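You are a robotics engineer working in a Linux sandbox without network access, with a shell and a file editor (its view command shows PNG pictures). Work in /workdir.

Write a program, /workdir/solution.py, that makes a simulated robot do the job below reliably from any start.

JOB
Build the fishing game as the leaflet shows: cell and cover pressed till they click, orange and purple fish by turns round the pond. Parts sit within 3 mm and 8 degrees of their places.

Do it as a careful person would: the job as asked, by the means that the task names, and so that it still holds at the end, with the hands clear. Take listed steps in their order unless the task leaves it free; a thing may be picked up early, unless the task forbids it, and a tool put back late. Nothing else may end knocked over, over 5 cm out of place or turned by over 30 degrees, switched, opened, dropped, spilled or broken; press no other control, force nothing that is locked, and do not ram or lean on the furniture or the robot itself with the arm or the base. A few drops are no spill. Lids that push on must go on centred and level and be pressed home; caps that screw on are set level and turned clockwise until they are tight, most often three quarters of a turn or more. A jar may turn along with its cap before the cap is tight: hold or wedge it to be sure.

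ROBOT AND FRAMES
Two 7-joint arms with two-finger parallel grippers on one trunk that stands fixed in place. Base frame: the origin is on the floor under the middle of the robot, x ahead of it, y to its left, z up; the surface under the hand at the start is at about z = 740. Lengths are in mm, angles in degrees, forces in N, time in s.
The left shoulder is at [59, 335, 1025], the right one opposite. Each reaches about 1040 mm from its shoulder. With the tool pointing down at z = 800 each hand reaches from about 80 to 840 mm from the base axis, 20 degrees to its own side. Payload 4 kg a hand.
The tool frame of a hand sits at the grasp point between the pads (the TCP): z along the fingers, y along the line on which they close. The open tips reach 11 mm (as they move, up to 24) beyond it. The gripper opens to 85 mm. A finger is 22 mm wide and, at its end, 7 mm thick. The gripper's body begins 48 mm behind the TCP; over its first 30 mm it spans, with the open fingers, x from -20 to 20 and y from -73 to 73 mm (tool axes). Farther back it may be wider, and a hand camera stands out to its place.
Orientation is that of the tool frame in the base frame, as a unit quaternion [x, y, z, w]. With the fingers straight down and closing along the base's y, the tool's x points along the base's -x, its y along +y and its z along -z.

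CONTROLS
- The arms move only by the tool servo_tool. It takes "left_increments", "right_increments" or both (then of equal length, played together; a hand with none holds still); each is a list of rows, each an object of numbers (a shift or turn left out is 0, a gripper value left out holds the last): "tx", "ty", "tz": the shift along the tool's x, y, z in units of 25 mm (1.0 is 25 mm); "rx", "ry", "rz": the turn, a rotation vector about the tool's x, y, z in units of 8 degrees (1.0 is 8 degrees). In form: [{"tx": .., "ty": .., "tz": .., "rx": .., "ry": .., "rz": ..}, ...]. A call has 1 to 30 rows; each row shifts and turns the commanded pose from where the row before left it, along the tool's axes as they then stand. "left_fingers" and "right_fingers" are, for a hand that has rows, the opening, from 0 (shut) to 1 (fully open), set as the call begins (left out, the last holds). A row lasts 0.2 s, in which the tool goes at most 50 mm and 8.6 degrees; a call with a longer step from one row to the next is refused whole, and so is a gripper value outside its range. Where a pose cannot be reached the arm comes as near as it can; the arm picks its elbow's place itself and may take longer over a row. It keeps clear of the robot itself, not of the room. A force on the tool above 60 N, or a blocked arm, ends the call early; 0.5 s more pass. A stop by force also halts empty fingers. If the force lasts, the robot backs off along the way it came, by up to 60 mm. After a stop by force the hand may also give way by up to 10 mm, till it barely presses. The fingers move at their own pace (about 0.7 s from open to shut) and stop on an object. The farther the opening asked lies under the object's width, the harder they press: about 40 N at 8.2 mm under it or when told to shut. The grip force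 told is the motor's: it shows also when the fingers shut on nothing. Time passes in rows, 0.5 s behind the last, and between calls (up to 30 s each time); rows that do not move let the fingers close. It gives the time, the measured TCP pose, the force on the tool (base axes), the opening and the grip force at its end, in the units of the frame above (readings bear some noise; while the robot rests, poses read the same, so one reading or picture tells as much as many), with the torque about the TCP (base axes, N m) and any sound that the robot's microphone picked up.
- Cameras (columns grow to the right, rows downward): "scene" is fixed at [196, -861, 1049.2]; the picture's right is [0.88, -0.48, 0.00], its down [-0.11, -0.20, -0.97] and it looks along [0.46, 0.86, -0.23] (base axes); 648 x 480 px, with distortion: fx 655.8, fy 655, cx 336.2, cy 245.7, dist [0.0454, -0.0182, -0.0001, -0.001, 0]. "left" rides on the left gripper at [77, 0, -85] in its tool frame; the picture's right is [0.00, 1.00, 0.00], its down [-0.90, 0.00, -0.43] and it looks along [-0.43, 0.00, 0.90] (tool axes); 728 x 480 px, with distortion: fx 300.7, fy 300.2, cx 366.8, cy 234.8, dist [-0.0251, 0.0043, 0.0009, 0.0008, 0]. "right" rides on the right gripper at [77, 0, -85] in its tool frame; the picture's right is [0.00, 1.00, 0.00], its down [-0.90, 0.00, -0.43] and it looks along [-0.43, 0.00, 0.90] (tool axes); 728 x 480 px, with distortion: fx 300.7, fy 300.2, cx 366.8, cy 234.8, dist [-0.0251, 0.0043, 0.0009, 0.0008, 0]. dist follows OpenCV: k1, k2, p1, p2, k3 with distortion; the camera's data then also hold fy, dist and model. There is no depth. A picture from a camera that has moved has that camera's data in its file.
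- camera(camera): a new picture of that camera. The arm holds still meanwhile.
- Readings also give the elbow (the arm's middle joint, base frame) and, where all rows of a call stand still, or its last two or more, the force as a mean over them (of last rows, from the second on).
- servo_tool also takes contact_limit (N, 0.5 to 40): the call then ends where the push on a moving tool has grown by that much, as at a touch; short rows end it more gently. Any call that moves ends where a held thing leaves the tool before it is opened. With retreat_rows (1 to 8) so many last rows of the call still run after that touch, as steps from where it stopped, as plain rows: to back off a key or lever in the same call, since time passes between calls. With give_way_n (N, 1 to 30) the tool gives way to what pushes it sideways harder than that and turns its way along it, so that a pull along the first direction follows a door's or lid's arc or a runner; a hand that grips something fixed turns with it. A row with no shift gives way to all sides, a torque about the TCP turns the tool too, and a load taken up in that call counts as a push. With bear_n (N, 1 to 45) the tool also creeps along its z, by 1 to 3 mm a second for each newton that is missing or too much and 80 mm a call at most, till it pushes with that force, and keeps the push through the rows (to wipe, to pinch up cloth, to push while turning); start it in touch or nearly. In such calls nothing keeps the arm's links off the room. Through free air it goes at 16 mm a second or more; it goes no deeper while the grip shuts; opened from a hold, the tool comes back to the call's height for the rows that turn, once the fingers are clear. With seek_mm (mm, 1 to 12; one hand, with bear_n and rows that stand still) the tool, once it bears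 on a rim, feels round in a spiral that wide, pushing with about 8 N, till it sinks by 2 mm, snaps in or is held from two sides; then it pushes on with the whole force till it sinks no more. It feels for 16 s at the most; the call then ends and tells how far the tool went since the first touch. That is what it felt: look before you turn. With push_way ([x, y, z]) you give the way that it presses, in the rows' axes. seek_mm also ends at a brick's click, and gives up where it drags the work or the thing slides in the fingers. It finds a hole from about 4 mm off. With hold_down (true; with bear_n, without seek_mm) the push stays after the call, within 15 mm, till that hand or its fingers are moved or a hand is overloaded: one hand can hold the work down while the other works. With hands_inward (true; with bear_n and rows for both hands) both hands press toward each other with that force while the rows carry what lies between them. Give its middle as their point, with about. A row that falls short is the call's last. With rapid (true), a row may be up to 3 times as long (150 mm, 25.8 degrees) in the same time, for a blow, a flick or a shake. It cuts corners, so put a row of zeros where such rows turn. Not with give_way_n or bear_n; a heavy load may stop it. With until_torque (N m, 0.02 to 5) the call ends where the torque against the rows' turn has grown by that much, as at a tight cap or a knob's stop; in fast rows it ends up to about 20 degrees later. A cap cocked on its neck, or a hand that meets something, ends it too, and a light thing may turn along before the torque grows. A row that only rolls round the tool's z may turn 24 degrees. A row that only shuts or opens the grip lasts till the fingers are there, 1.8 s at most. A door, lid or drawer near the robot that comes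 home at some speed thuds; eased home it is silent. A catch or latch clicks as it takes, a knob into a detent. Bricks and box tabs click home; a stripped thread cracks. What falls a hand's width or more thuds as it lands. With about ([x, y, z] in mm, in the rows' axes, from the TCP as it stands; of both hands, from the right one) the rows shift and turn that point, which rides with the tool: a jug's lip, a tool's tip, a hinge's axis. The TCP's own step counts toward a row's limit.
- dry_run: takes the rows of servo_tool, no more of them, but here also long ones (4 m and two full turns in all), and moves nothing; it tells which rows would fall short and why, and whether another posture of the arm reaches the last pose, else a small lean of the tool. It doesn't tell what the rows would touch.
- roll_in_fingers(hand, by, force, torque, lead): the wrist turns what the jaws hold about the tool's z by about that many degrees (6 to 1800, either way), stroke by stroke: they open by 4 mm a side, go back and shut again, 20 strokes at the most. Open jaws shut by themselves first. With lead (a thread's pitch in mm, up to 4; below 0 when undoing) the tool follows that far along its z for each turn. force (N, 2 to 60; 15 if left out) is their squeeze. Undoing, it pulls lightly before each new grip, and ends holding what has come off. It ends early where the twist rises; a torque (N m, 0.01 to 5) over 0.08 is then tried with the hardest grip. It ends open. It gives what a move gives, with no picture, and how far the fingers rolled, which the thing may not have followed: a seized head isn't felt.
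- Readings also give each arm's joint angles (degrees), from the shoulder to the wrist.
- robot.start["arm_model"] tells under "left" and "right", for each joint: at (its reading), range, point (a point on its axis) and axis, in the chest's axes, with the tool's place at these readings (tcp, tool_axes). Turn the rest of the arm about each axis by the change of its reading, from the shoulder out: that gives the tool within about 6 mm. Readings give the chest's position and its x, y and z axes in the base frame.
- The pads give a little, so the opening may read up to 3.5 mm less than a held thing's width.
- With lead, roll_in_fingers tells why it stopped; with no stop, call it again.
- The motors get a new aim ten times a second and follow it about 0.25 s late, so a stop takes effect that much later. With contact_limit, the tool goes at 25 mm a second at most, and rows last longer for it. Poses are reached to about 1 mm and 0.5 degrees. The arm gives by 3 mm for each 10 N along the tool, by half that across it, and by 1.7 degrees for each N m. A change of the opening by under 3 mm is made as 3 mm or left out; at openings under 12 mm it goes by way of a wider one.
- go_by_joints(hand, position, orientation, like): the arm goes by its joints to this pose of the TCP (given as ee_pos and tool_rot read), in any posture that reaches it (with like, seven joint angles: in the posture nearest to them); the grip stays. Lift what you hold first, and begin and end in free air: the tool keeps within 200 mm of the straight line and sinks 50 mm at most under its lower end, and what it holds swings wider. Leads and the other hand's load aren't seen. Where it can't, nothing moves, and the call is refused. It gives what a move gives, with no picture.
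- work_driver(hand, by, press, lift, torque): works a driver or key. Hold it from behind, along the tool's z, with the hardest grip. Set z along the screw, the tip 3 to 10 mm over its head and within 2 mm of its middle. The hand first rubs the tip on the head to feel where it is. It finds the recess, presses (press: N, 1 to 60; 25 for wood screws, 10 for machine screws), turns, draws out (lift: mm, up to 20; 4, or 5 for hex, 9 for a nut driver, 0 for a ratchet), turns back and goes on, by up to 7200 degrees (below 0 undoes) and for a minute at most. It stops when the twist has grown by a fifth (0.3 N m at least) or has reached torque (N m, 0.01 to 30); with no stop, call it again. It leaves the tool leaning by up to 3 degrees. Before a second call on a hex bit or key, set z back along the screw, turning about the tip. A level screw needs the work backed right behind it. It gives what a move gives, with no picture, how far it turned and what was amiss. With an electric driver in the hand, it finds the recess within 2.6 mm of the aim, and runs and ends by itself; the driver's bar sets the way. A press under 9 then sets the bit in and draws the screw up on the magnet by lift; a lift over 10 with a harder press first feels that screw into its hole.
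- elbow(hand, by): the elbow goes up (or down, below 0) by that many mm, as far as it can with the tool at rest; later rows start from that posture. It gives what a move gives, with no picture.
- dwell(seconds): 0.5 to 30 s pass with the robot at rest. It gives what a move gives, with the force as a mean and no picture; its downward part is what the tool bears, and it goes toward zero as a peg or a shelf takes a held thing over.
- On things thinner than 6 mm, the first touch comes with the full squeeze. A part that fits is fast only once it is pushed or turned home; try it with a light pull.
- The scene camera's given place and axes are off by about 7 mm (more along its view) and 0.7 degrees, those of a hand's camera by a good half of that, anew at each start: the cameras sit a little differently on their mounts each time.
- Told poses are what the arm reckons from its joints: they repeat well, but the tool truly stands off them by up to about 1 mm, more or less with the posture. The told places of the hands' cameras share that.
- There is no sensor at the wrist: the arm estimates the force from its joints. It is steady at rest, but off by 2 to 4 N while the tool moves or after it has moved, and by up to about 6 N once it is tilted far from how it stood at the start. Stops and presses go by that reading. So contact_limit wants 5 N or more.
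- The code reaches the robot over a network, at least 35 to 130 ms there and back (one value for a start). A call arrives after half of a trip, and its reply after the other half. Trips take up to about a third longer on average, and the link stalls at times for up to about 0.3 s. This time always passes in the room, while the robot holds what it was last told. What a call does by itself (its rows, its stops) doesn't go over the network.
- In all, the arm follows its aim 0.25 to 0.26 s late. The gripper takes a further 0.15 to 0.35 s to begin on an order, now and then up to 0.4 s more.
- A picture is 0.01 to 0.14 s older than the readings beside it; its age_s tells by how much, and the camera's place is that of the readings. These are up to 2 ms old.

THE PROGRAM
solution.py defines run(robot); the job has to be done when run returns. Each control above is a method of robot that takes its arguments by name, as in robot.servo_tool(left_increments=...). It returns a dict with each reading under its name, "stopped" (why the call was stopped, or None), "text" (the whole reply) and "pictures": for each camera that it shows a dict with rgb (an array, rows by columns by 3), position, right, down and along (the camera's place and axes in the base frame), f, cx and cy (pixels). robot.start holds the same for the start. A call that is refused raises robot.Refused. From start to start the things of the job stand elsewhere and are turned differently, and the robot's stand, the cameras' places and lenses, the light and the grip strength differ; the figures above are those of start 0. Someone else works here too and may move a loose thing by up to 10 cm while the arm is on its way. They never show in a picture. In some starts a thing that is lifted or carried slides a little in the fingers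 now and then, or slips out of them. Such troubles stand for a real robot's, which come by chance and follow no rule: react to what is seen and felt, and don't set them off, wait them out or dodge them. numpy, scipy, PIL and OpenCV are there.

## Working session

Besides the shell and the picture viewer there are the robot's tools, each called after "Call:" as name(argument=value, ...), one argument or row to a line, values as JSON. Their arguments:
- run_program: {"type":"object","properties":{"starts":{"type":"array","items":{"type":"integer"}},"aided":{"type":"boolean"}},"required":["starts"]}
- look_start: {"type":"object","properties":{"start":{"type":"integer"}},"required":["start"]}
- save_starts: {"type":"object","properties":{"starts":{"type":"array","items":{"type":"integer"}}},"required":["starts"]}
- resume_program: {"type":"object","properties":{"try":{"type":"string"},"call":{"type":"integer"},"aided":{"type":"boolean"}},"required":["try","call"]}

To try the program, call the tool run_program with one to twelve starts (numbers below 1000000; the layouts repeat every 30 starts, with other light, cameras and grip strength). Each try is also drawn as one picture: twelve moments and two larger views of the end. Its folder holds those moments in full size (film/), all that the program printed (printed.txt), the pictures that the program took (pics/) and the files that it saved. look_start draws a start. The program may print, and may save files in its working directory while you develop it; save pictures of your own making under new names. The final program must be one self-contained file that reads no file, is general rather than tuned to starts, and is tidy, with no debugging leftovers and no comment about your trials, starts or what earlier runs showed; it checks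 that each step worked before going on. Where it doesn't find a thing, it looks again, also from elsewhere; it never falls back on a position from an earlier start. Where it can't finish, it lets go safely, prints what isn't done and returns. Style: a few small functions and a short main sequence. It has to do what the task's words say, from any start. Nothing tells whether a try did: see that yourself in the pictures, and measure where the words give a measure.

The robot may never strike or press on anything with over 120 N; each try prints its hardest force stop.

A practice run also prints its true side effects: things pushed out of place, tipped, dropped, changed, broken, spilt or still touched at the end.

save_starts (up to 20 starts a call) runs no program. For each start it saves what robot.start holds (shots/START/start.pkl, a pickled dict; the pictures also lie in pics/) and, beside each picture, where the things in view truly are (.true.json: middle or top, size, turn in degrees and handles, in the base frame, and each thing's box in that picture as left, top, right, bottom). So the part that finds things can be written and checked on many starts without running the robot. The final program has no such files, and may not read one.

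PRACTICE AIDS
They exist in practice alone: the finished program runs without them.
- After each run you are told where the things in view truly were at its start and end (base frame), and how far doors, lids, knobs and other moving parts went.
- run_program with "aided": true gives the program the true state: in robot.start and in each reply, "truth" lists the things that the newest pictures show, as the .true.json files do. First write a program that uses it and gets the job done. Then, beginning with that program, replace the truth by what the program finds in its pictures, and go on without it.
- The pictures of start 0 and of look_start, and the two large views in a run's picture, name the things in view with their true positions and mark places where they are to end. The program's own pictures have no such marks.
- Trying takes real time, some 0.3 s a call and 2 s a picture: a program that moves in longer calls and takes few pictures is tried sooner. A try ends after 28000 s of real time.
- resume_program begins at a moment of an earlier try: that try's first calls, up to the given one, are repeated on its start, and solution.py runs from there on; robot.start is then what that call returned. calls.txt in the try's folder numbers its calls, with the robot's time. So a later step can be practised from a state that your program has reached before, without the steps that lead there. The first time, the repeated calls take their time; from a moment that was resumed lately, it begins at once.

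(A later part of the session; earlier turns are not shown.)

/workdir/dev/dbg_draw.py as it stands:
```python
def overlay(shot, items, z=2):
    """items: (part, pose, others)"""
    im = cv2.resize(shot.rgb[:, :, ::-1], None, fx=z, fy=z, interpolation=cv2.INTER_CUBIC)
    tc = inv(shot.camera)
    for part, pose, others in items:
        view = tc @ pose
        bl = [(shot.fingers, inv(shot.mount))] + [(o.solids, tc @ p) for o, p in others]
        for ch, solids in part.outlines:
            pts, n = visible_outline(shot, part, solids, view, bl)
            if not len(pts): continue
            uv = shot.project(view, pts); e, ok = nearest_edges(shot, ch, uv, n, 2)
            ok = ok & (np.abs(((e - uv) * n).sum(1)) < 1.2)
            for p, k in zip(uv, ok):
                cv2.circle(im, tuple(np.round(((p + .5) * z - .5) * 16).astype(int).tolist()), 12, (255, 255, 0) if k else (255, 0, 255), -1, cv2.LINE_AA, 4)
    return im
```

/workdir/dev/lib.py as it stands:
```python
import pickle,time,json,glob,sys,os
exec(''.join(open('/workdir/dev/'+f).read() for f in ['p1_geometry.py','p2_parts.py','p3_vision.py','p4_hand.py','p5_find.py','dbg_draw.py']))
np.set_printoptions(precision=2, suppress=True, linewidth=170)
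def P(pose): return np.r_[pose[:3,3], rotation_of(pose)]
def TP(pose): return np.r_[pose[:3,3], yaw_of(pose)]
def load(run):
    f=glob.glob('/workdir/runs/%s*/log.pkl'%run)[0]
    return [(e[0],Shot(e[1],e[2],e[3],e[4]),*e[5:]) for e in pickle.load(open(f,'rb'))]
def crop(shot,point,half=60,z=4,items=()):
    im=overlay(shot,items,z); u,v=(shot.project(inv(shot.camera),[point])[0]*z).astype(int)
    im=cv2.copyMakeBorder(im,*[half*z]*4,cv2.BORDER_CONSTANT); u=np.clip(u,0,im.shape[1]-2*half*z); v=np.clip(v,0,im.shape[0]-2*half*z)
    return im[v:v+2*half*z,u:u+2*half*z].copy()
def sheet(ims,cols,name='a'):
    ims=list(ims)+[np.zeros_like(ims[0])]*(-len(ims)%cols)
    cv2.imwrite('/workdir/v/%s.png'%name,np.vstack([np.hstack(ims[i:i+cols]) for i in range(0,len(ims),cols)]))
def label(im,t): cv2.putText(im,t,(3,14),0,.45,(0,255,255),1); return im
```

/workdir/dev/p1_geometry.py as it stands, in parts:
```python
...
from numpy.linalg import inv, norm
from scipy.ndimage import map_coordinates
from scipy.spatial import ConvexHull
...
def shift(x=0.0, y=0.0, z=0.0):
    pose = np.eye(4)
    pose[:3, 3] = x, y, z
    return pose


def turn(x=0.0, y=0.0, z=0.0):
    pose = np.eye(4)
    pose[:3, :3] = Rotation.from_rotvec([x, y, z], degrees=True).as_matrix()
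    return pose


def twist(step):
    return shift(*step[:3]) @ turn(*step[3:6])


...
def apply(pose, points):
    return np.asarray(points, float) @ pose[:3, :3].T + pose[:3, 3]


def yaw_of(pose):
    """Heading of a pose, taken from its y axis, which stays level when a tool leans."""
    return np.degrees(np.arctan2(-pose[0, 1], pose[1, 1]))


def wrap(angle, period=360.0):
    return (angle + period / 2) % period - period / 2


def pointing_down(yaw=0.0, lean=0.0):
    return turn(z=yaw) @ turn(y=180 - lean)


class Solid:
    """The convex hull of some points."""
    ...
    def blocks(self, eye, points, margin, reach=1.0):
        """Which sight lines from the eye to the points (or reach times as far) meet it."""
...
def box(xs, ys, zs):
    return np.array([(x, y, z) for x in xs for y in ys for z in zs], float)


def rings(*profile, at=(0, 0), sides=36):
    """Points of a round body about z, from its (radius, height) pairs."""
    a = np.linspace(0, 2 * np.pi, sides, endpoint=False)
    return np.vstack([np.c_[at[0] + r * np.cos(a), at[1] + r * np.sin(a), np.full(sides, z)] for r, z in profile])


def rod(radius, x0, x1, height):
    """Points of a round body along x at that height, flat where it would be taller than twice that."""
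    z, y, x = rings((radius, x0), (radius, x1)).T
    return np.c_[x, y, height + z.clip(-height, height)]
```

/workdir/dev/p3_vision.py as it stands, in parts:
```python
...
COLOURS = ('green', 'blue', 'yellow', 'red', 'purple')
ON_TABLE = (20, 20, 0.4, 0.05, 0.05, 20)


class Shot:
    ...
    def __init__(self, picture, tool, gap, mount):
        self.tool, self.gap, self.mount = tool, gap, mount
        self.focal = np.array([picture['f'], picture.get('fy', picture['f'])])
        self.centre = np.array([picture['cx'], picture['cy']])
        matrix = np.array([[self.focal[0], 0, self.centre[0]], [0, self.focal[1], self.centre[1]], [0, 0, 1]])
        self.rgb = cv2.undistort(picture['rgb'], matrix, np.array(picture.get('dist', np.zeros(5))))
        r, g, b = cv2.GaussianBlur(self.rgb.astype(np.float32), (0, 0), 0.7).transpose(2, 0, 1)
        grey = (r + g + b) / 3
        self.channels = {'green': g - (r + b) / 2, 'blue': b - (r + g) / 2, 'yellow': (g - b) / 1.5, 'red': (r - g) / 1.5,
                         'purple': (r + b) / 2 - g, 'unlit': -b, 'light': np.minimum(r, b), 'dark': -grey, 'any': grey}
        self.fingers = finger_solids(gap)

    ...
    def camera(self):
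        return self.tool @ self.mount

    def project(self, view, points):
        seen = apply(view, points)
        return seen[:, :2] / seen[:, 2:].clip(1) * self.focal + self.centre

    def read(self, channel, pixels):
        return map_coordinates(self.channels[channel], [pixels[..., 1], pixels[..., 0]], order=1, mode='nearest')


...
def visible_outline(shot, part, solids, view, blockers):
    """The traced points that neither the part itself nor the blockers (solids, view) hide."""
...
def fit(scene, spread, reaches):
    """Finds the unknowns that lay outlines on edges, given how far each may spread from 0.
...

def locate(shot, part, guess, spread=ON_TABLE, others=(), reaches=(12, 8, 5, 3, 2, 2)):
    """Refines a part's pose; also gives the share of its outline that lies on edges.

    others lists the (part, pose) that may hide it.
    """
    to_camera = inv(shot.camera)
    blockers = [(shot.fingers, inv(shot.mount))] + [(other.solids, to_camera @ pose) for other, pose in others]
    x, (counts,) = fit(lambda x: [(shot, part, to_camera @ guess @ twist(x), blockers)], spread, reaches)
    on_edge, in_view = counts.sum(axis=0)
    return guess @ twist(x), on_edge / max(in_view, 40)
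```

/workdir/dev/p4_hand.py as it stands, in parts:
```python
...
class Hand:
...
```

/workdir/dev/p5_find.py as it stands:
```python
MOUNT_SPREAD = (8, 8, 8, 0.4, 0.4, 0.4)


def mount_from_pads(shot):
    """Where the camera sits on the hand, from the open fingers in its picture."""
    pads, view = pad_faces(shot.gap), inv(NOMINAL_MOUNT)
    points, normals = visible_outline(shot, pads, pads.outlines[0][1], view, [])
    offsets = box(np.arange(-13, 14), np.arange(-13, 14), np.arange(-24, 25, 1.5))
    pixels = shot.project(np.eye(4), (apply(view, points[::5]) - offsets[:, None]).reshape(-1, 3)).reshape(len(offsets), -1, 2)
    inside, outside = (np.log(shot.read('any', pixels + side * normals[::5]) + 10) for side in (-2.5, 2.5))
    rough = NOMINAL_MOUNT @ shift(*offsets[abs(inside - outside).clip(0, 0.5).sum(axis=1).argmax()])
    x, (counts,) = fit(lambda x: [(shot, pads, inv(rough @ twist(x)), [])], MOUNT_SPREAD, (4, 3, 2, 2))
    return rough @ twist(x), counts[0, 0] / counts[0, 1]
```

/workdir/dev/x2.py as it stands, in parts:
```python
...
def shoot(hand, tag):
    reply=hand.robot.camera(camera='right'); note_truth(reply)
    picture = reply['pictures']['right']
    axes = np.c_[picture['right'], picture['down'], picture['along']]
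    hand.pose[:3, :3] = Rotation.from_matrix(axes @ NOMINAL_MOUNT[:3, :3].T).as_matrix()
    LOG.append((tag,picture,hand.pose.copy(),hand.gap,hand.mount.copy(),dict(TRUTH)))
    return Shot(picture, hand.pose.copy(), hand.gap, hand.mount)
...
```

View /workdir/v/a.png

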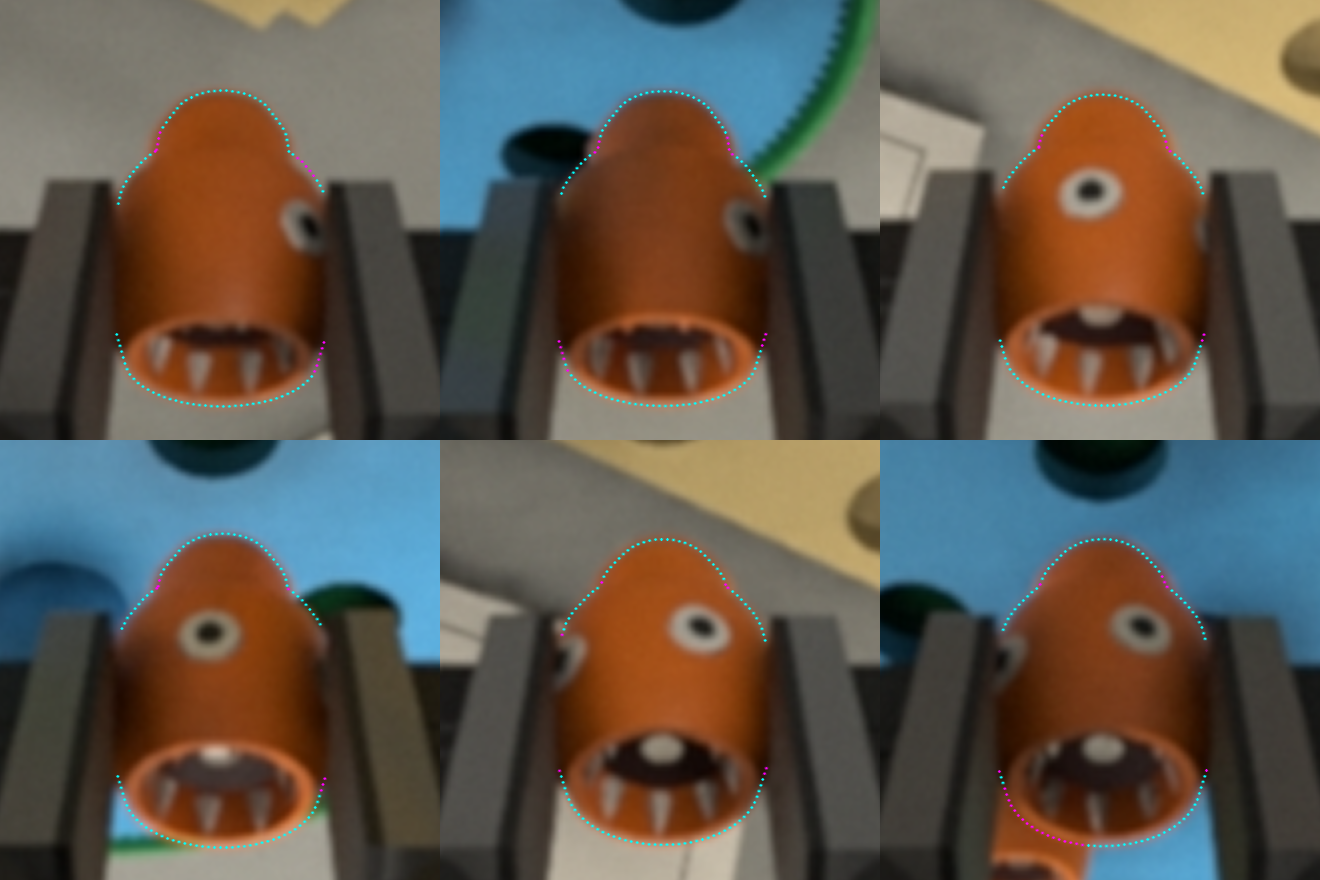

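```bash
cd /workdir/dev; cat > p2_parts.py <<'EOF'
# ---------------------------------------------------------------- the parts

@dataclass(eq=False)
class Part:
    name: str
    solids: list                # what it hides from the camera
    outlines: list              # (picture channel, solids whose joint outline stands out in it)
    blob: tuple = None          # (channel, middle, radius) of the patch by which it is first spotted
    period: float = 360.0       # it looks the same again after this turn about z
    width: float = 0.0          # between the pads
    grips: list = None          # poses of the fingertips on it
    seat: np.ndarray = None     # its pose on what carries it
    entry: float = 0.0          # height over the seat at which it can first touch
    proud: float = 0.0          # height over the seat at which it rests until it is pressed
    button: np.ndarray = None   # pose of the shut fingertips that press it home

    @cached_property
    def points(self):
        return np.vstack([solid.points for _, solids in self.outlines for solid in solids])


def grips_at(x, y, z, yaws):
    return [shift(x, y, z) @ pointing_down(yaw) for yaw in yaws]


ALL_ROUND = range(0, 360, 15)
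HOLES = [turn(z=angle) @ shift(44) for angle in range(0, 360, 60)]


def make_tub():
    solids = [Solid(rings((70.3, 0), (70.3, 19.2), sides=96)), Solid(box((60, 129.95), (-43, 43), (0, 13.3))),
              Solid(box((55, 70.5), (-43, 43), (0, 19.2)))]
    return Part('tub', [], [('green', solids)], ('green', (12, 0, 10), 75))


def make_motor():
    cap, can = Solid(rod(9.7, -12.3, -8.05, 7.5)), Solid(rod(9.7, -8.05, 12.3, 7.5))
    worm, top = Solid(rod(2.9, 20.1, 34.55, 7.5)), Solid(box((-8.05, 12.3), (-6.55, 6.55), [15]))
    return Part('motor', [cap, can, worm], [('dark', [cap]), ('any', [can]), ('any', [top]), ('light', [worm])],
                ('dark', (-9, 0, 9), 7), width=24.5, grips=grips_at(0, 0, 10.8, (90, -90)),
                seat=shift(94.85, -24.7, 7) @ turn(z=90), entry=9)


def make_gear():
    solids = [Solid(rings((12, 0), (12, 5))), Solid(rings((5, 5), (5, 14)))]
    outlines = [('light', [Solid(rings((12.45, 5.05)))]), ('dark', [Solid(rings((2.25, 14)))]), ('any', [Solid(rings((5, 14)))])]
    return Part('gear', solids, outlines, ('light', (0, 0, 6), 12), period=0, width=10, grips=grips_at(0, 2, 8.7, (90, -90)),
                seat=shift(79, 0, 12), entry=11)


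def make_cell():
    red, bare = Solid(rod(7.05, -25, 12.85, 7)), Solid(rod(7.05, 12.85, 24, 7))
    return Part('cell', [red, bare], [('red', [red]), ('any', [bare])], ('red', (-6, 0, 7), 13),
                width=14, grips=grips_at(0, 0, 5, (0, 180)), seat=shift(117.05, 2, 7) @ turn(z=90), entry=11,
                proud=4.2, button=shift(z=14) @ pointing_down())


def make_disc():
    plate, knob = Solid(rings((66.1, 0), (66.1, 5.6), sides=96)), Solid(rings((10.9, 5), (10.9, 25.5), (9.5, 27.5)))
    holes = [Solid(rings((9.1, 5.6), at=hole[:2, 3])) for hole in HOLES]
    return Part('disc', [plate, knob], [('blue', [plate]), ('unlit', holes)], ('blue', (0, 0, 6), 66),
                period=60, width=22, grips=grips_at(0, 0, 11, ALL_ROUND), seat=shift(z=12.2), entry=18)


def make_cover():
    shell, switch = Solid(box((-29.35, 29.35), (-42.75, 42.75), (2.9, 18.4))), Solid(box((8.1, 20.1), (-11.9, 11.9), [18.4]))
    return Part('cover', [shell], [('yellow', [shell]), ('dark', [switch])], ('yellow', (0, 0, 12), 40),
                width=58.7, grips=grips_at(0, 0, 11.5, (90, -90)), seat=shift(100.6, 0, 11), entry=7,
                proud=1.2, button=shift(-4, 0, 18.4) @ pointing_down(90))


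def make_fish(colour, channel):
    body = Solid(rings((10.3, 10), (11.5, 12.5), (11.85, 15), (11.85, 19), (11.75, 22), (11.3, 26), (9.7, 31)))
    foot = Solid(rings((5.8, 0), (7.4, 3), (8.6, 11)))
    return Part(colour + ' fish', [body, foot], [(channel, [body, foot])], (channel, (0, 0, 20), 12),
                period=0, width=23.5, grips=grips_at(0, 0, 17, ALL_ROUND), seat=shift(z=-6.5), entry=12)


TUB, MOTOR, GEAR, CELL, DISC, COVER = make_tub(), make_motor(), make_gear(), make_cell(), make_disc(), make_cover()
ORANGE, PURPLE = make_fish('orange', 'red'), make_fish('purple', 'purple')


def tip_reach(gap):
    """How far the fingertips stand beyond the TCP: they swing on links as they close."""
    return np.sqrt(57.5 ** 2 - (gap / 2 - 5.7) ** 2) - 33.6


def finger_solids(gap):
    half, tip = gap / 2, tip_reach(gap)
    solids = [Solid(box((-32, 32), (-35, 35), (-80, -62)))]
    for side in (1, -1):
        def block(x, y0, y1, z0, z1):
            return box((-x, x), (side * y0, side * y1), (z0, z1))
        solids += [Solid(block(11, half, half + 7, tip - 40, tip - 2)),
                   Solid(block(8, half, half + 11, tip - 38, tip - 6), block(14, half, half + 22, tip - 55, tip - 36)),
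                   Solid(block(20, half, half + 34, tip - 60, tip - 40), block(20, 2, 70, -80, -75))]
    return solids


def pad_faces(gap):
    """The light sides of the two finger pads that face the camera."""
    half, tip = gap / 2, tip_reach(gap)
    faces = [Solid(box([11.25], (side * (half + 1.5), side * (half + 6.55)), (tip - 37.35, tip - 3.3))) for side in (1, -1)]
    return Part('pads', [], [('any', faces)])


EOF
python - <<'EOF'
s=open('p3_vision.py').read()
s=s[:s.index('def locate(')]
s+='''def locate(shots, part, guess, spread=ON_TABLE, others=(), reaches=(8, 5, 3, 2, 2)):
    """Refines a part's pose; also gives the least share of its outline that lies on edges in any shot.

    others lists the (part, pose) that may hide it.
    """
    views = [inv(shot.camera) for shot in shots]
    blockers = [[(shot.fingers, inv(shot.mount))] + [(other.solids, view @ pose) for other, pose in others]
                for shot, view in zip(shots, views)]

    def scene(x):
        pose = guess @ twist(x)
        return [(shot, part, view @ pose, hiding) for shot, view, hiding in zip(shots, views, blockers)]

    x, counts = fit(scene, spread, reaches)
    return guess @ twist(x), min(on_edge.sum() / max(in_view.sum(), 30) for on_edge, in_view in map(np.transpose, counts))


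'''
open('p3_vision.py','w').write(s)
s=open('p5_find.py').read()
s='# ---------------------------------------------------------------- finding\n\nWORK_AREA = (300, 800), (-620, 250)\n'+s.lstrip()+'''

def blobs(shot, part, height):
    """Places in the work area, at that height, where a patch like the part's stands out."""
    channel, _, radius = part.blob
    cell = radius / 4
    grid = np.stack(np.meshgrid(*(np.arange(*span, cell) for span in WORK_AREA), [height], indexing='ij'), axis=-1)[:, :, 0]
    pixels = shot.project(inv(shot.camera), grid.reshape(-1, 3)).reshape(*grid.shape[:2], 2)
    hand = np.zeros(shot.rgb.shape[:2], np.uint8)
    for solid in shot.fingers:
        cv2.fillConvexPoly(hand, cv2.convexHull(shot.project(inv(shot.mount), solid.points).astype(np.int32)), 1)
    hidden = map_coordinates(cv2.dilate(hand, np.ones((9, 9))), [pixels[..., 1], pixels[..., 0]], order=0, cval=1)
    seen, values = 1.0 - hidden, shot.read(channel, pixels)
    near, far = (gaussian_filter(values * seen, sigma) / (gaussian_filter(seen, sigma) + 1e-6) for sigma in (2, 5))
    response = (near - far) * seen
    peaks = (response == maximum_filter(response, 7)) & (response > 3)
    return grid[peaks][np.argsort(-response[peaks])[:20]]


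def best_guess(shot, part, place, attitudes):
    """Tries the part's outline round about a place in each attitude; gives the best score and pose."""
    step = np.ptp(part.points, axis=0).max() / 22
    offsets = box(np.arange(-4, 5) * step, np.arange(-4, 5) * step, [0])
    view, best = inv(shot.camera), (0, None)
    probe = max(1.5, 0.8 * step * shot.focal[0] / apply(view, place)[2])
    for attitude in attitudes:
        pose = shift(*place) @ attitude @ shift(*-np.array(part.blob[1]))
        scores = []
        for channel, solids in part.outlines:
            points, normals = (a[::2] for a in visible_outline(shot, part, solids, view @ pose, []))
            pixels = shot.project(view, (apply(pose, points) + offsets[:, None]).reshape(-1, 3)).reshape(len(offsets), -1, 2)
            drop = shot.read(channel, pixels - probe * normals) - shot.read(channel, pixels + probe * normals)
            scores.append(np.tanh((abs(drop) * 0.6 if channel == 'any' else drop) / 25))
        score = np.hstack(scores).sum(axis=1) / max(20, sum(s.shape[1] for s in scores))
        if score.max() > best[0]:
            best = score.max(), shift(*offsets[score.argmax()]) @ pose
    return best


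def search(shot, part, table, others=()):
    """The poses at which the part may stand in a picture, with their support, the best first."""
    attitudes = [turn(z=yaw) for yaw in np.arange(0, part.period or 1, 15)]
    guesses = sorted((best_guess(shot, part, place, attitudes) for place in blobs(shot, part, table + part.blob[1][2])),
                     key=lambda guess: -guess[0])
    reaches = (14, 10, 7, 5, 3, 2, 2) if part.blob[2] > 30 else (4, 3, 2, 2)
    return [(*locate([shot], part, pose, others=others, reaches=reaches), score) for score, pose in guesses[:5] if score > 0.1]
'''
open('p5_find.py','w').write(s)
s=open('p1_geometry.py').read()
s=s.replace('import map_coordinates','import gaussian_filter, map_coordinates, maximum_filter')
open('p1_geometry.py','w').write(s)
EOF
cat >> lib.py <<'EOF'
NAMES={'tub':'game tub','motor':'game motor','gear':'drive gear','cell':'red cell','disc':'pond disc','cover':'motor cover','orange fish':'orange fish','purple fish':'purple fish'}
def true_poses(part,things):
    return [shift(*th['centre'][:2],th['foot_top_z'][0]+.7)@turn(z=th['yaw'])@{'tub':shift(-30),'motor':shift(-10.7),'cell':turn(z=90)}.get(part.name,turn(z=-90) if 'fish' in part.name else np.eye(4)) for th in things if th['name']==NAMES[part.name]]
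def start_shot(k,side='right'):
    st=pickle.load(open(f'/workdir/shots/{k}/start.pkl','rb'))
    class R: start=st; camera=staticmethod(lambda camera: st)
    h=Hand(R,side); s=h.shoot(); s.mount,_=mount_from_pads(s)
    return s,json.load(open(f'/workdir/shots/{k}/pics/000_{side}.true.json'))['things']
EOF
cat > t3.py <<'EOF'
exec(open('lib.py').read())
for k in map(int,sys.argv[1:]):
    s,T=start_shot(k); print('---',k,s.tool[:3,3])
    for part in (TUB,MOTOR,GEAR,CELL,DISC,COVER,ORANGE,PURPLE):
        t=time.time(); F=search(s,part,740.7); tp=true_poses(part,T); o=''
        for p,sup,sc in F:
            ok=any(norm((p-q)[:2,3])<6 and (not part.period or abs(wrap(yaw_of(p)-yaw_of(q),part.period))<8) for q in tp)
            o+=f" {'*' if ok else ' '}{sc:.2f}/{sup:.2f}"
        print(f'{part.name:12s} {time.time()-t:.1f}s',o,'' if '*' in o else [s.project(inv(s.camera),[q[:3,3]])[0].round() for q in tp])
EOF
python t3.py 0 1 2 3 4 5
```

```text
--- 0 [ 562.9 -276.4  980.3]
tub          0.1s  *0.94/1.00  0.20/0.12 
motor        0.6s   0.48/0.41  0.45/0.41  0.44/0.34  0.43/0.40  0.43/0.31 [array([355.,  89.])]
gear         0.1s  *0.79/0.97  0.37/0.53  0.33/0.42  0.33/0.38  0.33/0.27 
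cell         0.3s  *0.72/0.82 *0.72/0.83  0.42/0.42  0.40/0.49  0.39/0.49 
disc         0.2s  *0.91/0.80  0.23/0.18  0.18/0.30  0.17/0.10  0.13/0.07 
cover        0.2s  *0.95/1.00  0.36/0.56  0.25/0.26  0.21/0.18  0.19/0.18 
orange fish  0.0s  *0.71/0.82 *0.68/0.86 *0.63/0.80  0.52/0.30  0.46/0.30 
purple fish  0.0s  *0.75/0.78 *0.71/0.88  0.45/0.83  0.44/0.26  0.44/0.85 
--- 1 [ 431.1 -159.7 1080.3]
tub          0.1s  *0.96/0.99  0.21/0.15  0.20/0.14 
motor        0.5s  *0.68/0.94  0.59/0.68  0.56/0.68  0.55/0.65  0.53/0.51 
gear         0.1s  *0.87/0.80  0.37/0.13  0.34/0.32  0.28/0.20  0.28/0.42 
cell         0.3s  *0.75/0.90 *0.75/0.90  0.42/0.51  0.42/0.49  0.41/0.39 
disc         0.2s  *1.00/1.00  0.24/0.23  0.21/0.25  0.16/0.05  0.13/0.15 
cover        0.2s  *0.84/1.00  0.36/0.59  0.25/0.30  0.24/0.25  0.21/0.27 
orange fish  0.0s   0.54/0.27  0.49/0.34  0.31/0.23  0.30/0.53  0.30/0.67 [array([535., 322.]), array([511., 322.]), array([486., 322.])]
purple fish  0.0s  *0.76/1.00 *0.76/1.00 *0.75/0.94  0.42/0.34  0.33/0.26 
--- 2 [ 505.6 -198.2 1051.2]
tub          0.1s  *0.97/1.00  0.20/0.12  0.18/0.09 
motor        0.6s  *0.75/0.85  0.55/0.56  0.54/0.50  0.54/0.65  0.53/0.48 
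gear         0.1s  *0.85/0.74  0.53/0.61  0.41/0.39  0.36/0.38  0.28/0.25 
cell         0.3s  *0.81/0.97 *0.80/0.97  0.60/0.40  0.50/0.46  0.43/0.48 
disc         0.2s  *0.99/0.97  0.21/0.20  0.19/0.07  0.17/0.09  0.15/0.09 
cover        0.2s  *0.94/0.79  0.40/0.56  0.29/0.55  0.22/0.16  0.18/0.14 
orange fish  0.0s   0.86/0.80  0.85/0.93 *0.51/0.40  0.45/0.27  0.44/0.32 
purple fish  0.0s  *0.84/1.00  0.62/0.63  0.52/0.89  0.52/0.85  0.40/0.25 
--- 3 [ 484.3 -247.4 1042.8]
tub          0.1s  *0.91/0.99  0.32/0.28  0.23/0.25 
motor        0.6s  *0.77/0.90  0.51/0.48  0.51/0.51  0.51/0.54  0.50/0.34 
gear         0.1s  *0.81/0.93  0.59/0.65  0.51/0.49  0.38/0.47  0.37/0.33 
cell         0.3s  *0.78/0.85  0.51/0.52  0.50/0.60  0.46/0.50  0.39/0.47 
disc         0.2s  *1.00/0.92  0.27/0.17  0.21/0.25  0.16/0.09  0.15/0.11 
cover        0.2s  *0.94/1.00  0.33/0.54  0.27/0.57  0.23/0.21  0.23/0.19 
orange fish  0.0s  *0.82/0.89 *0.81/0.78  0.59/0.40  0.43/0.28  0.40/0.25 
purple fish  0.0s  *0.52/0.60  0.51/0.89  0.50/0.83  0.40/0.30  0.38/0.32 
--- 4 [ 466.2 -278.7 1031.6]
tub          0.1s  *0.88/1.00  0.25/0.11  0.25/0.19 
motor        0.6s  *0.69/0.83 *0.66/0.85  0.63/0.70  0.56/0.36  0.52/0.39 
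gear         0.1s  *0.85/0.78  0.42/0.39  0.33/0.23  0.30/0.13  0.25/0.18 
cell         0.3s  *0.81/0.82  0.45/0.40  0.43/0.45  0.39/0.44  0.34/0.41 
disc         0.1s  *1.00/0.89  0.13/0.20  0.12/0.11 
cover        0.1s  *0.96/1.00  0.39/0.57  0.35/0.28  0.26/0.17  0.24/0.15 
orange fish  0.0s   0.49/0.33  0.47/0.30  0.40/0.47  0.27/0.22  0.27/0.33 [array([618., 324.]), array([591., 324.]), array([564., 324.])]
purple fish  0.0s   0.44/0.33  0.42/0.30  0.37/0.33  0.29/0.20  0.29/0.22 [array([538., 324.]), array([511., 325.]), array([484., 325.])]
--- 5 [ 486.6 -242.5 1005.6]
tub          0.1s  *0.96/1.00  0.26/0.04  0.22/0.44 
motor        0.6s   0.65/0.50 *0.62/0.82  0.55/0.48  0.54/0.39  0.53/0.60 
gear         0.1s  *0.90/0.85  0.66/0.67  0.62/0.62  0.60/0.49  0.52/0.47 
cell         0.3s  *0.78/0.92  0.47/0.55  0.43/0.55  0.41/0.39  0.38/0.50 
disc         0.1s  *1.00/0.84  0.19/0.12  0.17/0.07  0.15/0.08 
cover        0.2s  *0.87/1.00  0.39/0.29  0.37/0.62  0.30/0.33  0.26/0.12 
orange fish  0.0s   0.80/0.73  0.80/0.67  0.40/0.25  0.39/0.24  0.32/0.39 [array([622., 328.]), array([593., 328.]), array([564., 328.])]
purple fish  0.0s   0.49/0.63  0.37/0.83  0.34/0.31  0.34/0.36  0.33/0.25 [array([535., 328.]), array([505., 328.]), array([476., 328.])]
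```

```bash
cd /workdir/dev; cat > t4.py <<'EOF'
exec(open('lib.py').read())
import collections
R=collections.defaultdict(list); ims=[]
for k in range(30):
    s,T=start_shot(k); hsv=cv2.cvtColor(cv2.GaussianBlur(s.rgb,(0,0),.7).astype(np.float32),cv2.COLOR_RGB2HSV); tab=np.median(hsv[20:280].reshape(-1,3),0)
    R['table'].append(tab)
    for part in (TUB,MOTOR,GEAR,CELL,DISC,COVER,ORANGE,PURPLE):
        for q in true_poses(part,T):
            p,sup=locate([s],part,q,reaches=(3,2,2))
            if sup<.7: continue
            v=inv(s.camera)@p
            for i,(ch,sol) in enumerate(part.outlines):
                pts,n=visible_outline(s,part,sol,v,[(s.fingers,inv(s.mount))])
                if len(pts)<5: continue
                px=(s.project(v,pts)-2*n).round().astype(int); h=hsv[px[:,1],px[:,0]].copy(); 
                if ch=='red': h[:,0]=wrap(h[:,0])
                R[part.name,i,ch].append(np.median(h,0)/[1,1,tab[2]])
    p=true_poses(MOTOR,T)
    if p: ims.append(label(crop(s,p[0][:3,3],40,2),str(k)))
for k,v in R.items(): v=np.array(v); print(k,len(v),v.min(0),np.median(v,0),v.max(0))
sheet(ims,8)
EOF
python t4.py
```

```text
table 30 [ 27.     0.02 124.  ] [ 47.26   0.09 152.5 ] [240.     0.16 172.  ]
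('tub', 0, 'green') 30 [123.91   0.45   0.66] [130.75   0.53   0.74] [138.75   0.58   0.86]
('motor', 0, 'dark') 30 [30.    0.15  0.21] [38.17  0.29  0.39] [53.33  0.37  0.74]
('motor', 1, 'any') 30 [25.71  0.01  0.73] [79.5   0.05  0.84] [210.     0.11   1.  ]
('motor', 2, 'any') 30 [18.57  0.01  0.95] [82.5   0.04  1.07] [212.73   0.09   1.5 ]
('motor', 3, 'light') 30 [27.5   0.01  1.07] [43.71  0.09  1.29] [300.     0.16   1.47]
('gear', 0, 'light') 30 [26.67  0.01  1.3 ] [43.27  0.08  1.44] [300.     0.15   1.56]
('gear', 1, 'dark') 30 [26.67  0.01  0.3 ] [42.44  0.12  0.84] [330.     0.2    1.31]
('gear', 2, 'any') 30 [0.   0.01 1.07] [43.67  0.08  1.29] [90.    0.14  1.51]
('cell', 0, 'red') 29 [1.02 0.63 1.03] [3.58 0.69 1.14] [5.03 0.74 1.25]
('cell', 1, 'any') 26 [20.    0.02  0.79] [41.3   0.08  0.98] [220.     0.18   1.12]
('disc', 0, 'blue') 30 [199.62   0.49   0.65] [202.52   0.54   1.29] [205.71   0.61   1.55]
('disc', 1, 'unlit') 30 [193.96   0.14   0.55] [203.37   0.33   0.66] [210.61   0.52   0.82]
('cover', 0, 'yellow') 29 [42.79  0.57  1.04] [45.35  0.7   1.42] [52.08  0.77  1.71]
('cover', 1, 'dark') 28 [24.28  0.61  0.73] [30.85  0.67  0.91] [36.43  0.73  1.16]
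('orange fish', 0, 'red') 43 [21.85  0.59  1.07] [23.39  0.68  1.17] [25.81  0.81  1.29]
('purple fish', 0, 'purple') 27 [273.68   0.27   0.71] [289.2    0.31   0.79] [300.     0.38   0.92]
```

View /workdir/v/a.png

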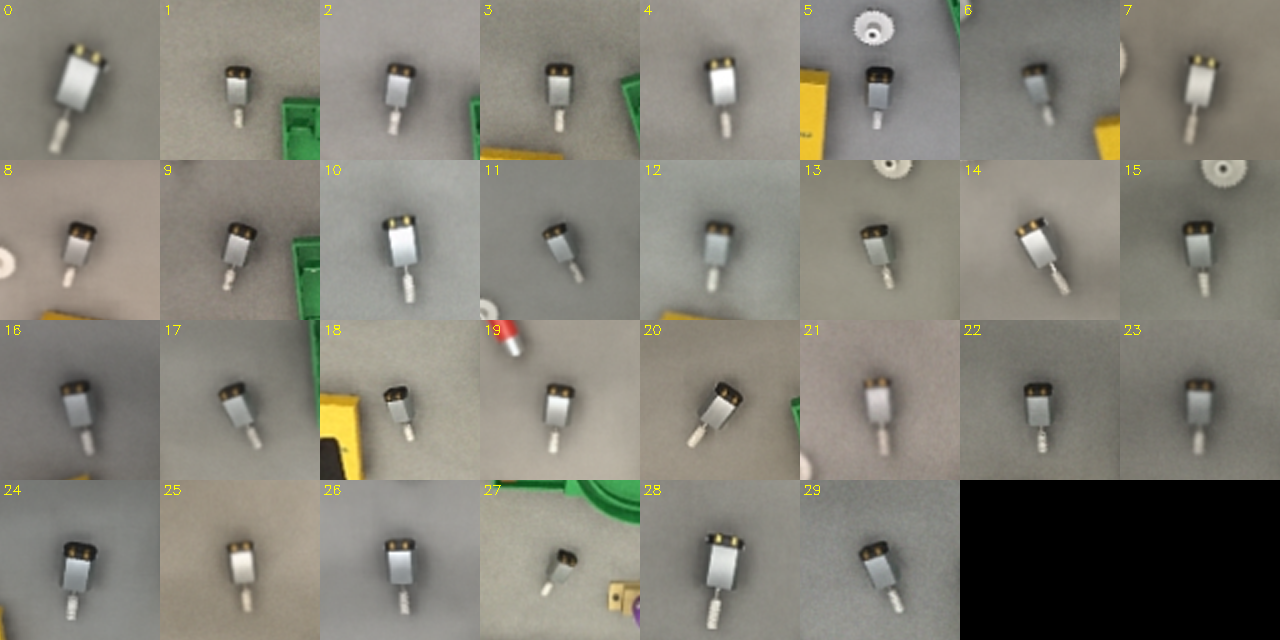

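```bash
cd /workdir/dev; python - <<'EOF'
s=open('p2_parts.py').read()
s=s.replace("""    blob: tuple = None          # (channel, middle, radius) of the patch by which it is first spotted
""","""    patches: list = None        # (channel, middle, radius) of the patches by which it is first spotted
    hues: tuple = None          # range of the hue inside its first outline, unless it is grey or white
""")
s=s.replace("""for solid in solids])


def grips_at""","""for solid in solids])

    @cached_property
    def size(self):
        return np.ptp(self.points, axis=0).max()


def grips_at""")
s=s.replace("('green', (12, 0, 10), 75))","[('green', (12, 0, 10), 75)], (105, 160))")
s=s.replace("[('dark', [cap]), ('any', [can]), ('any', [top]), ('light', [worm])],\n                ('dark', (-9, 0, 9), 7), width=24.5, grips=grips_at(0, 0, 10.8, (90, -90)),\n                seat=","[('any', [can]), ('dark', [cap]), ('any', [top]), ('light', [worm])],\n                [('dark', (-10, 0, 9), 6), ('light', (27, 0, 8), 5)],\n                width=24.5, grips=grips_at(0, 0, 10.8, (90, -90)), seat=")
s=s.replace("('light', (0, 0, 6), 12),","[('light', (0, 0, 6), 12)],")
s=s.replace("('red', (-6, 0, 7), 13),","[('red', (-6, 0, 7), 13)], (-15, 12),")
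s=s.replace("('blue', (0, 0, 6), 66),","[('blue', (0, 0, 6), 66)], (185, 220),")
s=s.replace("('yellow', (0, 0, 12), 40),","[('yellow', (0, 0, 12), 40)], (35, 65),")
s=s.replace("def make_fish(colour, channel):","def make_fish(colour, channel, hues):").replace("(channel, (0, 0, 20), 12),","[(channel, (0, 0, 20), 12)], hues,").replace("grips_at(0, 0, 17,","grips_at(0, 0, 16,")
s=s.replace("make_fish('orange', 'red'), make_fish('purple', 'purple')","make_fish('orange', 'red', (13, 34)), make_fish('purple', 'purple', (250, 325))")
open('p2_parts.py','w').write(s)

s=open('p3_vision.py').read()
s=s.replace("""ON_TABLE = (20, 20, 0.4, 0.05, 0.05, 20)
""","""LEVEL = (20, 20, 0.3, 0.05, 0.05, 20)   # how far a fitted pose may spread: three shifts, three turns
UPRIGHT = (20, 20, 5, 0.05, 0.05, 20)
FREE = (10, 10, 10, 5, 5, 10)
""")
s=s.replace("""'any': grey}
""","""'any': grey,
                         'pale': (np.minimum(np.minimum(r, g), b) + 1) / (np.maximum(np.maximum(r, g), b) + 1)}
        self.hue = cv2.cvtColor(np.dstack([r, g, b]), cv2.COLOR_RGB2HSV)[..., 0]
""")
s=s.replace("""    def read(self""","""    def blockers(self, others):
        \"\"\"The solids of the fingers and of the other (part, pose), each with its pose before the camera.\"\"\"
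        return [(self.fingers, inv(self.mount))] + [(part.solids, inv(self.camera) @ pose) for part, pose in others]

    def read(self""")
s=s[:s.index('def locate(')]
s+='''def locate(shots, part, guess, spread=LEVEL, others=(), reaches=(8, 5, 3, 2, 2), axes=None):
    """Refines a part's pose; also gives the least share of its outline that lies on edges in any shot.

    others lists the (part, pose) that may hide it. The spread counts along the part's axes, or the given ones.
    """
    axes = guess if axes is None else axes
    views = [(shot, inv(shot.camera), shot.blockers(others)) for shot in shots]

    def moved(x):
        return axes @ twist(x) @ inv(axes) @ guess

    x, counts = fit(lambda x: [(shot, part, view @ moved(x), hiding) for shot, view, hiding in views], spread, reaches)
    return moved(x), min(on_edge.sum() / max(in_view.sum(), 30) for on_edge, in_view in map(np.transpose, counts))


def colour_share(shot, part, pose, others=()):
    """How much of a strip just inside the part's outline has its colour."""
    view = inv(shot.camera) @ pose
    points, normals = visible_outline(shot, part, part.outlines[0][1], view, shot.blockers(others))
    columns, rows = (shot.project(view, points) - 2.5 * normals).round().astype(int).T
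    right = shot.channels['pale'][rows, columns] > 0.75
    if part.hues:
        right = ~right & ((shot.hue[rows, columns] - part.hues[0]) % 360 < part.hues[1] - part.hues[0])
    return right.sum() / max(len(right), 10)


def facing(shots, fish, others=()):
    """A fish's pose, turned so that its x axis points midway between its eyes."""
    angles = np.arange(0, 360, 2)
    outward = rings((1, 0), sides=len(angles))
    evidence = np.zeros(len(angles))
    for shot in shots:
        view = inv(shot.camera) @ fish
        for height in (17, 18.5, 20):
            points = 12 * outward + (0, 0, height)
            sight = inv(view)[:3, 3] - points
            weight = ((sight * outward).sum(axis=1) / norm(sight, axis=1) - 0.1).clip(0)
            for solids, their_view in shot.blockers(others):
                for solid in solids:
                    weight *= ~solid.blocks(inv(their_view)[:3, 3], apply(inv(their_view) @ view, points), 1)
            evidence += weight * (shot.read('pale', shot.project(view, points)) - 0.62).clip(-0.15, 0.15)
    eyes = abs(abs(wrap(angles[:, None] - angles)) - 45) <= 15
    return fish @ turn(z=angles[gaussian_filter(eyes @ evidence, 2, mode='wrap').argmax()])


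'''
open('p3_vision.py','w').write(s)

s=open('p5_find.py').read()
s=s[:s.index('def blobs(')]
s+='''def patches_like(shot, channel, radius, height, others):
    """Places in the work area, at that height, where a patch of that radius stands out."""
    spans = [np.arange(*span, radius / 4) for span in WORK_AREA]
    grid = box(*spans, [height]).reshape(*map(len, spans), 3)
    pixels = shot.project(inv(shot.camera), grid)
    seen, values = shot.sees(pixels, others) * 1.0, shot.read(channel, pixels)
    near, far = (gaussian_filter(values * seen, sigma) / (gaussian_filter(seen, sigma) + 1e-6) for sigma in (2, 5))
    response = (near - far) * seen
    peaks = (response == maximum_filter(response, 7)) & (response > 3)
    return grid[peaks][np.argsort(-response[peaks])[:20]]


def best_guess(shot, part, poses, others):
    """Slides the part's outline about each pose; gives the best score and pose."""
    step = part.size / 22
    offsets = box(np.arange(-4, 5) * step, np.arange(-4, 5) * step, [0])
    view, best = inv(shot.camera), (0, None)
    for pose in poses:
        probe = max(1.5, 0.8 * step * shot.focal[0] / (view @ pose)[2, 3])
        scores = []
        for channel, solids in part.outlines:
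            points, normals = (found[::2] for found in visible_outline(shot, part, solids, view @ pose, []))
            pixels = shot.project(view, apply(pose, points) + offsets[:, None])
            drop = shot.read(channel, pixels - probe * normals) - shot.read(channel, pixels + probe * normals)
            scores.append(np.tanh((0.6 * abs(drop) if channel == 'any' else drop) / 25))
        score = np.hstack(scores).sum(axis=1) / max(20, np.hstack(scores).shape[1])
        pose = shift(*offsets[score.argmax()]) @ pose
        if score.max() > best[0] and colour_share(shot, part, pose, others) > 0.3:
            best = score.max(), pose
    return best


def search(shot, part, table, others=()):
    """The poses at which the part seems to stand in a picture, the likeliest first."""
    guesses = []
    for channel, middle, radius in part.patches:
        attitudes = [turn(z=yaw) @ inv(shift(*middle)) for yaw in np.arange(0, part.period or 1, 15)]
        for place in patches_like(shot, channel, radius, table + middle[2], others):
            guesses.append(best_guess(shot, part, shift(*place) @ attitudes, others))
    found = []
    for score, guess in sorted(guesses, key=lambda guess: -guess[0])[:7]:
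        if score > 0.25:
            reaches = (14, 10, 7, 5, 3, 2, 2) if part.size > 60 else (4, 3, 2, 2)
            pose, support = locate([shot], part, guess, others=others, reaches=reaches)
            found.append((support * colour_share(shot, part, pose, others) * np.sqrt(score), pose))
    found.sort(key=lambda entry: -entry[0])
    return [(pose, quality) for k, (quality, pose) in enumerate(found)
            if quality > 0.2 and all(apart(pose, better) > 10 for _, better in found[:k])]


'''
s=s.replace("(apply(view, points[::5]) - offsets[:, None]).reshape(-1, 3)).reshape(len(offsets), -1, 2)","apply(view, points[::5]) - offsets[:, None])")
open('p5_find.py','w').write(s)

s=open('p3_vision.py').read()
s=s.replace("seen[:, :2] / seen[:, 2:].clip(1)","seen[..., :2] / seen[..., 2:].clip(1)")
s=s.replace("""    def read(self""","""    def sees(self, pixels, others):
        \"\"\"Which pixels lie in the picture and show neither the fingers nor the other (part, pose).\"\"\"
        hidden = np.zeros(self.rgb.shape[:2], np.uint8)
        for solids, view in self.blockers(others):
            for solid in solids:
                cv2.fillConvexPoly(hidden, cv2.convexHull(self.project(view, solid.points).astype(np.int32)), 1)
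        return map_coordinates(cv2.dilate(hidden, np.ones((7, 7))), [pixels[..., 1], pixels[..., 0]], order=0, cval=1) == 0

    def read(self""")
open('p3_vision.py','w').write(s)
s=open('p1_geometry.py').read()
s=s.replace("""def yaw_of(""","""def apart(pose, other):
    return norm(pose[:2, 3] - other[:2, 3])


def tilt_of(pose):
    return np.degrees(np.arccos(pose[..., 2, 2].clip(-1, 1)))


def yaw_of(""").replace("np.arctan2(-pose[0, 1], pose[1, 1])","np.arctan2(-pose[..., 0, 1], pose[..., 1, 1])")
s=s.replace("    return np.array([(x, y, z) for x in xs for y in ys for z in zs], float)","    return np.stack(np.meshgrid(xs, ys, zs, indexing='ij'), axis=-1).reshape(-1, 3).astype(float)")
open('p1_geometry.py','w').write(s)
s=open('t3.py').read()
s=s.replace("for p,sup,sc in F","for p,sup in F").replace("{sc:.2f}/","").replace("<6 and","<9 and").replace("; print('---',k,s.tool[:3,3])","; print('\\n---',k,end=' ')").replace("print(f'{part.name:12s} {time.time()-t:.1f}s',o,'' if '*' in o else [s.project(inv(s.camera),[q[:3,3]])[0].round() for q in tp])","print('|',part.name[:3]+o,end='')")
open('t3.py','w').write(s)
EOF
time python t3.py $(seq 0 29)
cat > t5.py <<'EOF'
exec(open('lib.py').read())
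L=load('009'); k=0
for tag,s,T in L:
    if tag=='pick fish': y=[140,96,52,8,-36,-80][k]; f=[130,180,230,155,205,255][k]; part=ORANGE if k<3 else PURPLE; k+=1
    if tag in('pick fish','near fish'):
        p,sup=locate([s],part,shift(730,y,745),(5,5,.3,.05,.05,.05)); print(tag,TP(p),round(sup,2),wrap(yaw_of(facing([s],p))-f))
EOF
python t5.py
```

```text
--- 0 | tub *0.97| mot *0.63  0.27| gea *0.86| cel *0.71| dis *0.77| cov *0.97| ora *0.71 *0.68 *0.63| pur *0.51 *0.45
--- 1 | tub *0.97| mot *0.71  0.38  0.32| gea *0.74  0.22| cel *0.78| dis *1.00| cov *0.92| ora| pur *0.70 *0.60 *0.54
--- 2 | tub *0.98| mot *0.74| gea *0.68  0.25  0.23| cel *0.88| dis *0.97| cov *0.77  0.23| ora *0.86 *0.74 *0.37| pur *0.78 *0.45
--- 3 | tub *0.94| mot *0.79  0.30  0.23| gea *0.84  0.35  0.29  0.23| cel *0.75| dis *0.92| cov *0.97| ora *0.80 *0.71 *0.34| pur *0.34
--- 4 | tub *0.94| mot *0.70  0.21| gea *0.71  0.26| cel *0.74| dis *0.89| cov *0.98| ora  0.24| pur
--- 5 | tub *0.98| mot *0.57  0.27  0.26| gea *0.80  0.49  0.35  0.24| cel *0.81| dis *0.84| cov *0.93  0.23| ora  0.66  0.60| pur *0.29
--- 6 | tub *0.95| mot *0.60  0.31  0.23  0.21| gea *0.73  0.35  0.27  0.26  0.23  0.20| cel *0.78| dis *0.96| cov *0.94| ora *0.77 *0.72| pur *0.70 *0.22
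--- 7 | tub *0.96| mot *0.60  0.28| gea *0.87  0.27  0.23  0.22  0.21| cel *0.72| dis *0.98| cov *0.77| ora *0.74 *0.71| pur *0.64
--- 8 | tub *0.97| mot *0.59  0.32  0.23| gea *0.76  0.23  0.23  0.20| cel *0.74| dis *0.90| cov *0.99  0.28| ora *0.75  0.71 *0.45| pur
--- 9 | tub *0.96| mot *0.66  0.31| gea *0.89  0.46  0.32  0.28  0.27  0.27  0.24| cel *0.85| dis *1.00| cov *0.94| ora *0.84 *0.76 *0.69| pur *0.81
--- 10 | tub *0.97| mot *0.75  0.28  0.22| gea *0.89  0.31  0.30  0.24| cel *0.81| dis *0.93| cov *0.81  0.24| ora *0.70 *0.66| pur
--- 11 | tub *0.96| mot *0.78  0.43  0.32| gea *0.80  0.45  0.39  0.35  0.30  0.26  0.24| cel *0.72| dis *1.00| cov *0.93| ora| pur *0.74 *0.71 *0.58
--- 12 | tub *0.98| mot *0.68  0.27| gea *0.77  0.25  0.22| cel *0.80| dis *0.89| cov *0.99  0.29| ora *0.70 *0.68| pur *0.46
--- 13 | tub *0.92| mot *0.69  0.47  0.31  0.22| gea *0.74  0.31  0.26| cel *0.77| dis *0.99| cov *0.72| ora| pur *0.60 *0.58 *0.54
--- 14 | tub *0.96| mot *0.65  0.30| gea *0.91  0.25  0.23| cel *0.68| dis *1.00| cov *0.77  0.28| ora *0.79 *0.73| pur *0.70
--- 15 | tub *0.90| mot *0.71  0.24  0.22| gea *0.87  0.38  0.36  0.25| cel *0.83| dis *0.86| cov *0.76| ora *0.73 *0.67 *0.47| pur
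--- 16 | tub *0.95| mot *0.67  0.23| gea *0.78  0.29| cel *0.73| dis *0.98| cov *0.76| ora *0.75 *0.70 *0.25| pur *0.86
--- 17 | tub *0.97| mot *0.77  0.25| gea *0.78  0.28  0.25  0.21| cel *0.88| dis *0.90| cov *0.64  0.22| ora *0.82 *0.74| pur *0.76
--- 18 | tub *0.98| mot *0.72  0.30  0.25| gea *0.73  0.22  0.21  0.20| cel *0.92| dis *1.00| cov  0.48| ora| pur *0.74 *0.72
--- 19 | tub *0.96| mot *0.71| gea *0.72  0.27  0.21| cel *0.77| dis *0.96| cov *0.98  0.23| ora *0.81 *0.74 *0.31| pur *0.74 *0.33
--- 20 | tub *0.96| mot *0.74  0.32| gea *0.88  0.43  0.30| cel *0.76| dis *0.97| cov *0.77| ora| pur
--- 21 | tub *0.98| mot *0.63  0.24| gea *0.72  0.32  0.32  0.26  0.22| cel *0.80| dis *0.97| cov *0.98| ora *0.76 *0.73| pur *0.62
--- 22 | tub *0.97| mot *0.70  0.46  0.34| gea *0.89  0.33  0.28  0.27  0.27  0.22| cel *0.79| dis *0.93| cov *0.77  0.28| ora *0.79 *0.73 *0.43| pur *0.76
--- 23 | tub *0.93| mot *0.63  0.23| gea *0.75  0.23| cel *0.68| dis *0.84| cov *0.98| ora| pur
--- 24 | tub *0.96| mot *0.77  0.44  0.31  0.26| gea *0.91  0.38  0.33  0.24| cel *0.81| dis *0.88| cov *0.62| ora  0.50| pur *0.73
--- 25 | tub *0.98| mot *0.72| gea *0.69  0.24  0.21  0.21| cel *0.82| dis *1.00| cov *0.96| ora *0.77 *0.71 *0.62| pur
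--- 26 | tub *0.98| mot *0.70  0.31| gea *0.92  0.48  0.33  0.32  0.26| cel *0.82| dis *0.88| cov *0.79  0.24| ora *0.83 *0.72 *0.42| pur *0.36
--- 27 | tub *0.95| mot *0.65  0.32| gea *0.71  0.29  0.24| cel *0.52| dis *0.97| cov *0.97| ora| pur *0.53 *0.42
--- 28 | tub *0.97| mot *0.69| gea *0.86  0.34  0.23| cel *0.84| dis *0.90| cov *0.97| ora *0.75 *0.74 *0.66| pur *0.63 *0.54
--- 29 | tub *0.93| mot *0.75  0.27| gea *0.82  0.22| cel *0.75| dis *0.85| cov *0.76  0.41| ora  0.35  0.29| purpick fish [729.4  139.58 745.1    0.  ] 0.81 -13.99997357354664
near fish [729.07 139.35 745.07   0.  ] 0.78 -13.99989242653885
pick fish [729.51  95.73 745.05   0.  ] 0.88 -5.999984228304271
near fish [729.3   95.46 745.09  -0.  ] 0.79 -8.000087159001652
pick fish [729.63  51.7  745.09  -0.  ] 0.91 3.999944869773458
near fish [729.71  51.86 745.15  -0.  ] 0.81 3.9998412558611562
pick fish [729.73   7.67 744.93  -0.  ] 1.0 80.99988960943477
near fish [729.4    7.86 744.81  -0.  ] 0.89 80.9999396824839
pick fish [729.73 -36.   744.97   0.  ] 0.95 -0.9999892338223049
near fish [729.25 -36.12 744.94   0.  ] 0.88 -0.999837449127881
pick fish [729.89 -80.15 744.96  -0.  ] 0.99 -79.00002324522572
near fish [729.68 -80.09 744.78   0.  ] 1.0 -78.9999165030033
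real	1m15.227s
user	1m13.533s
sys	0m1.887s
```

```bash
cd /workdir/dev; cat > t5.py <<'EOF'
exec(open('lib.py').read())
L=load('009'); k=0; ims=[]
for tag,s,T in L:
    if tag=='pick fish': k+=1
    if tag=='pick fish' or tag=='near fish':
      for j in ([k-1] if tag=='near fish' else range(k-1,min(k+1,6))):
        y=[140,96,52,8,-36,-80][j]; f=[130,180,230,155,205,255][j]; part=ORANGE if j<3 else PURPLE
        p,sup=locate([s],part,shift(730,y,745),(5,5,.3,.05,.05,.05)); p=p@turn(z=f)
        a=np.radians(np.arange(-120,120.1,.6)); h=np.arange(26,11,-.125); A,H=np.meshgrid(a,h)
        pts=np.dstack([12*np.cos(A),12*np.sin(A),H]); px=s.project(inv(s.camera)@p,pts).astype(np.float32)
        im=cv2.remap(s.rgb[:,:,::-1],px[...,0],px[...,1],cv2.INTER_CUBIC)
        for d in (-45,0,45): cv2.line(im,(int((d+120)/.6),0),(int((d+120)/.6),200),(0,255,0))
        cv2.line(im,(0,60),(400,60),(0,255,0))
        e=apply(inv(p),s.camera[:3,3]); ims.append(label(im,f'{j} {np.degrees(np.arctan2(e[1],e[0])):.0f}'))
sheet(ims,3)
EOF
python t5.py
```

```text
(no output)
```

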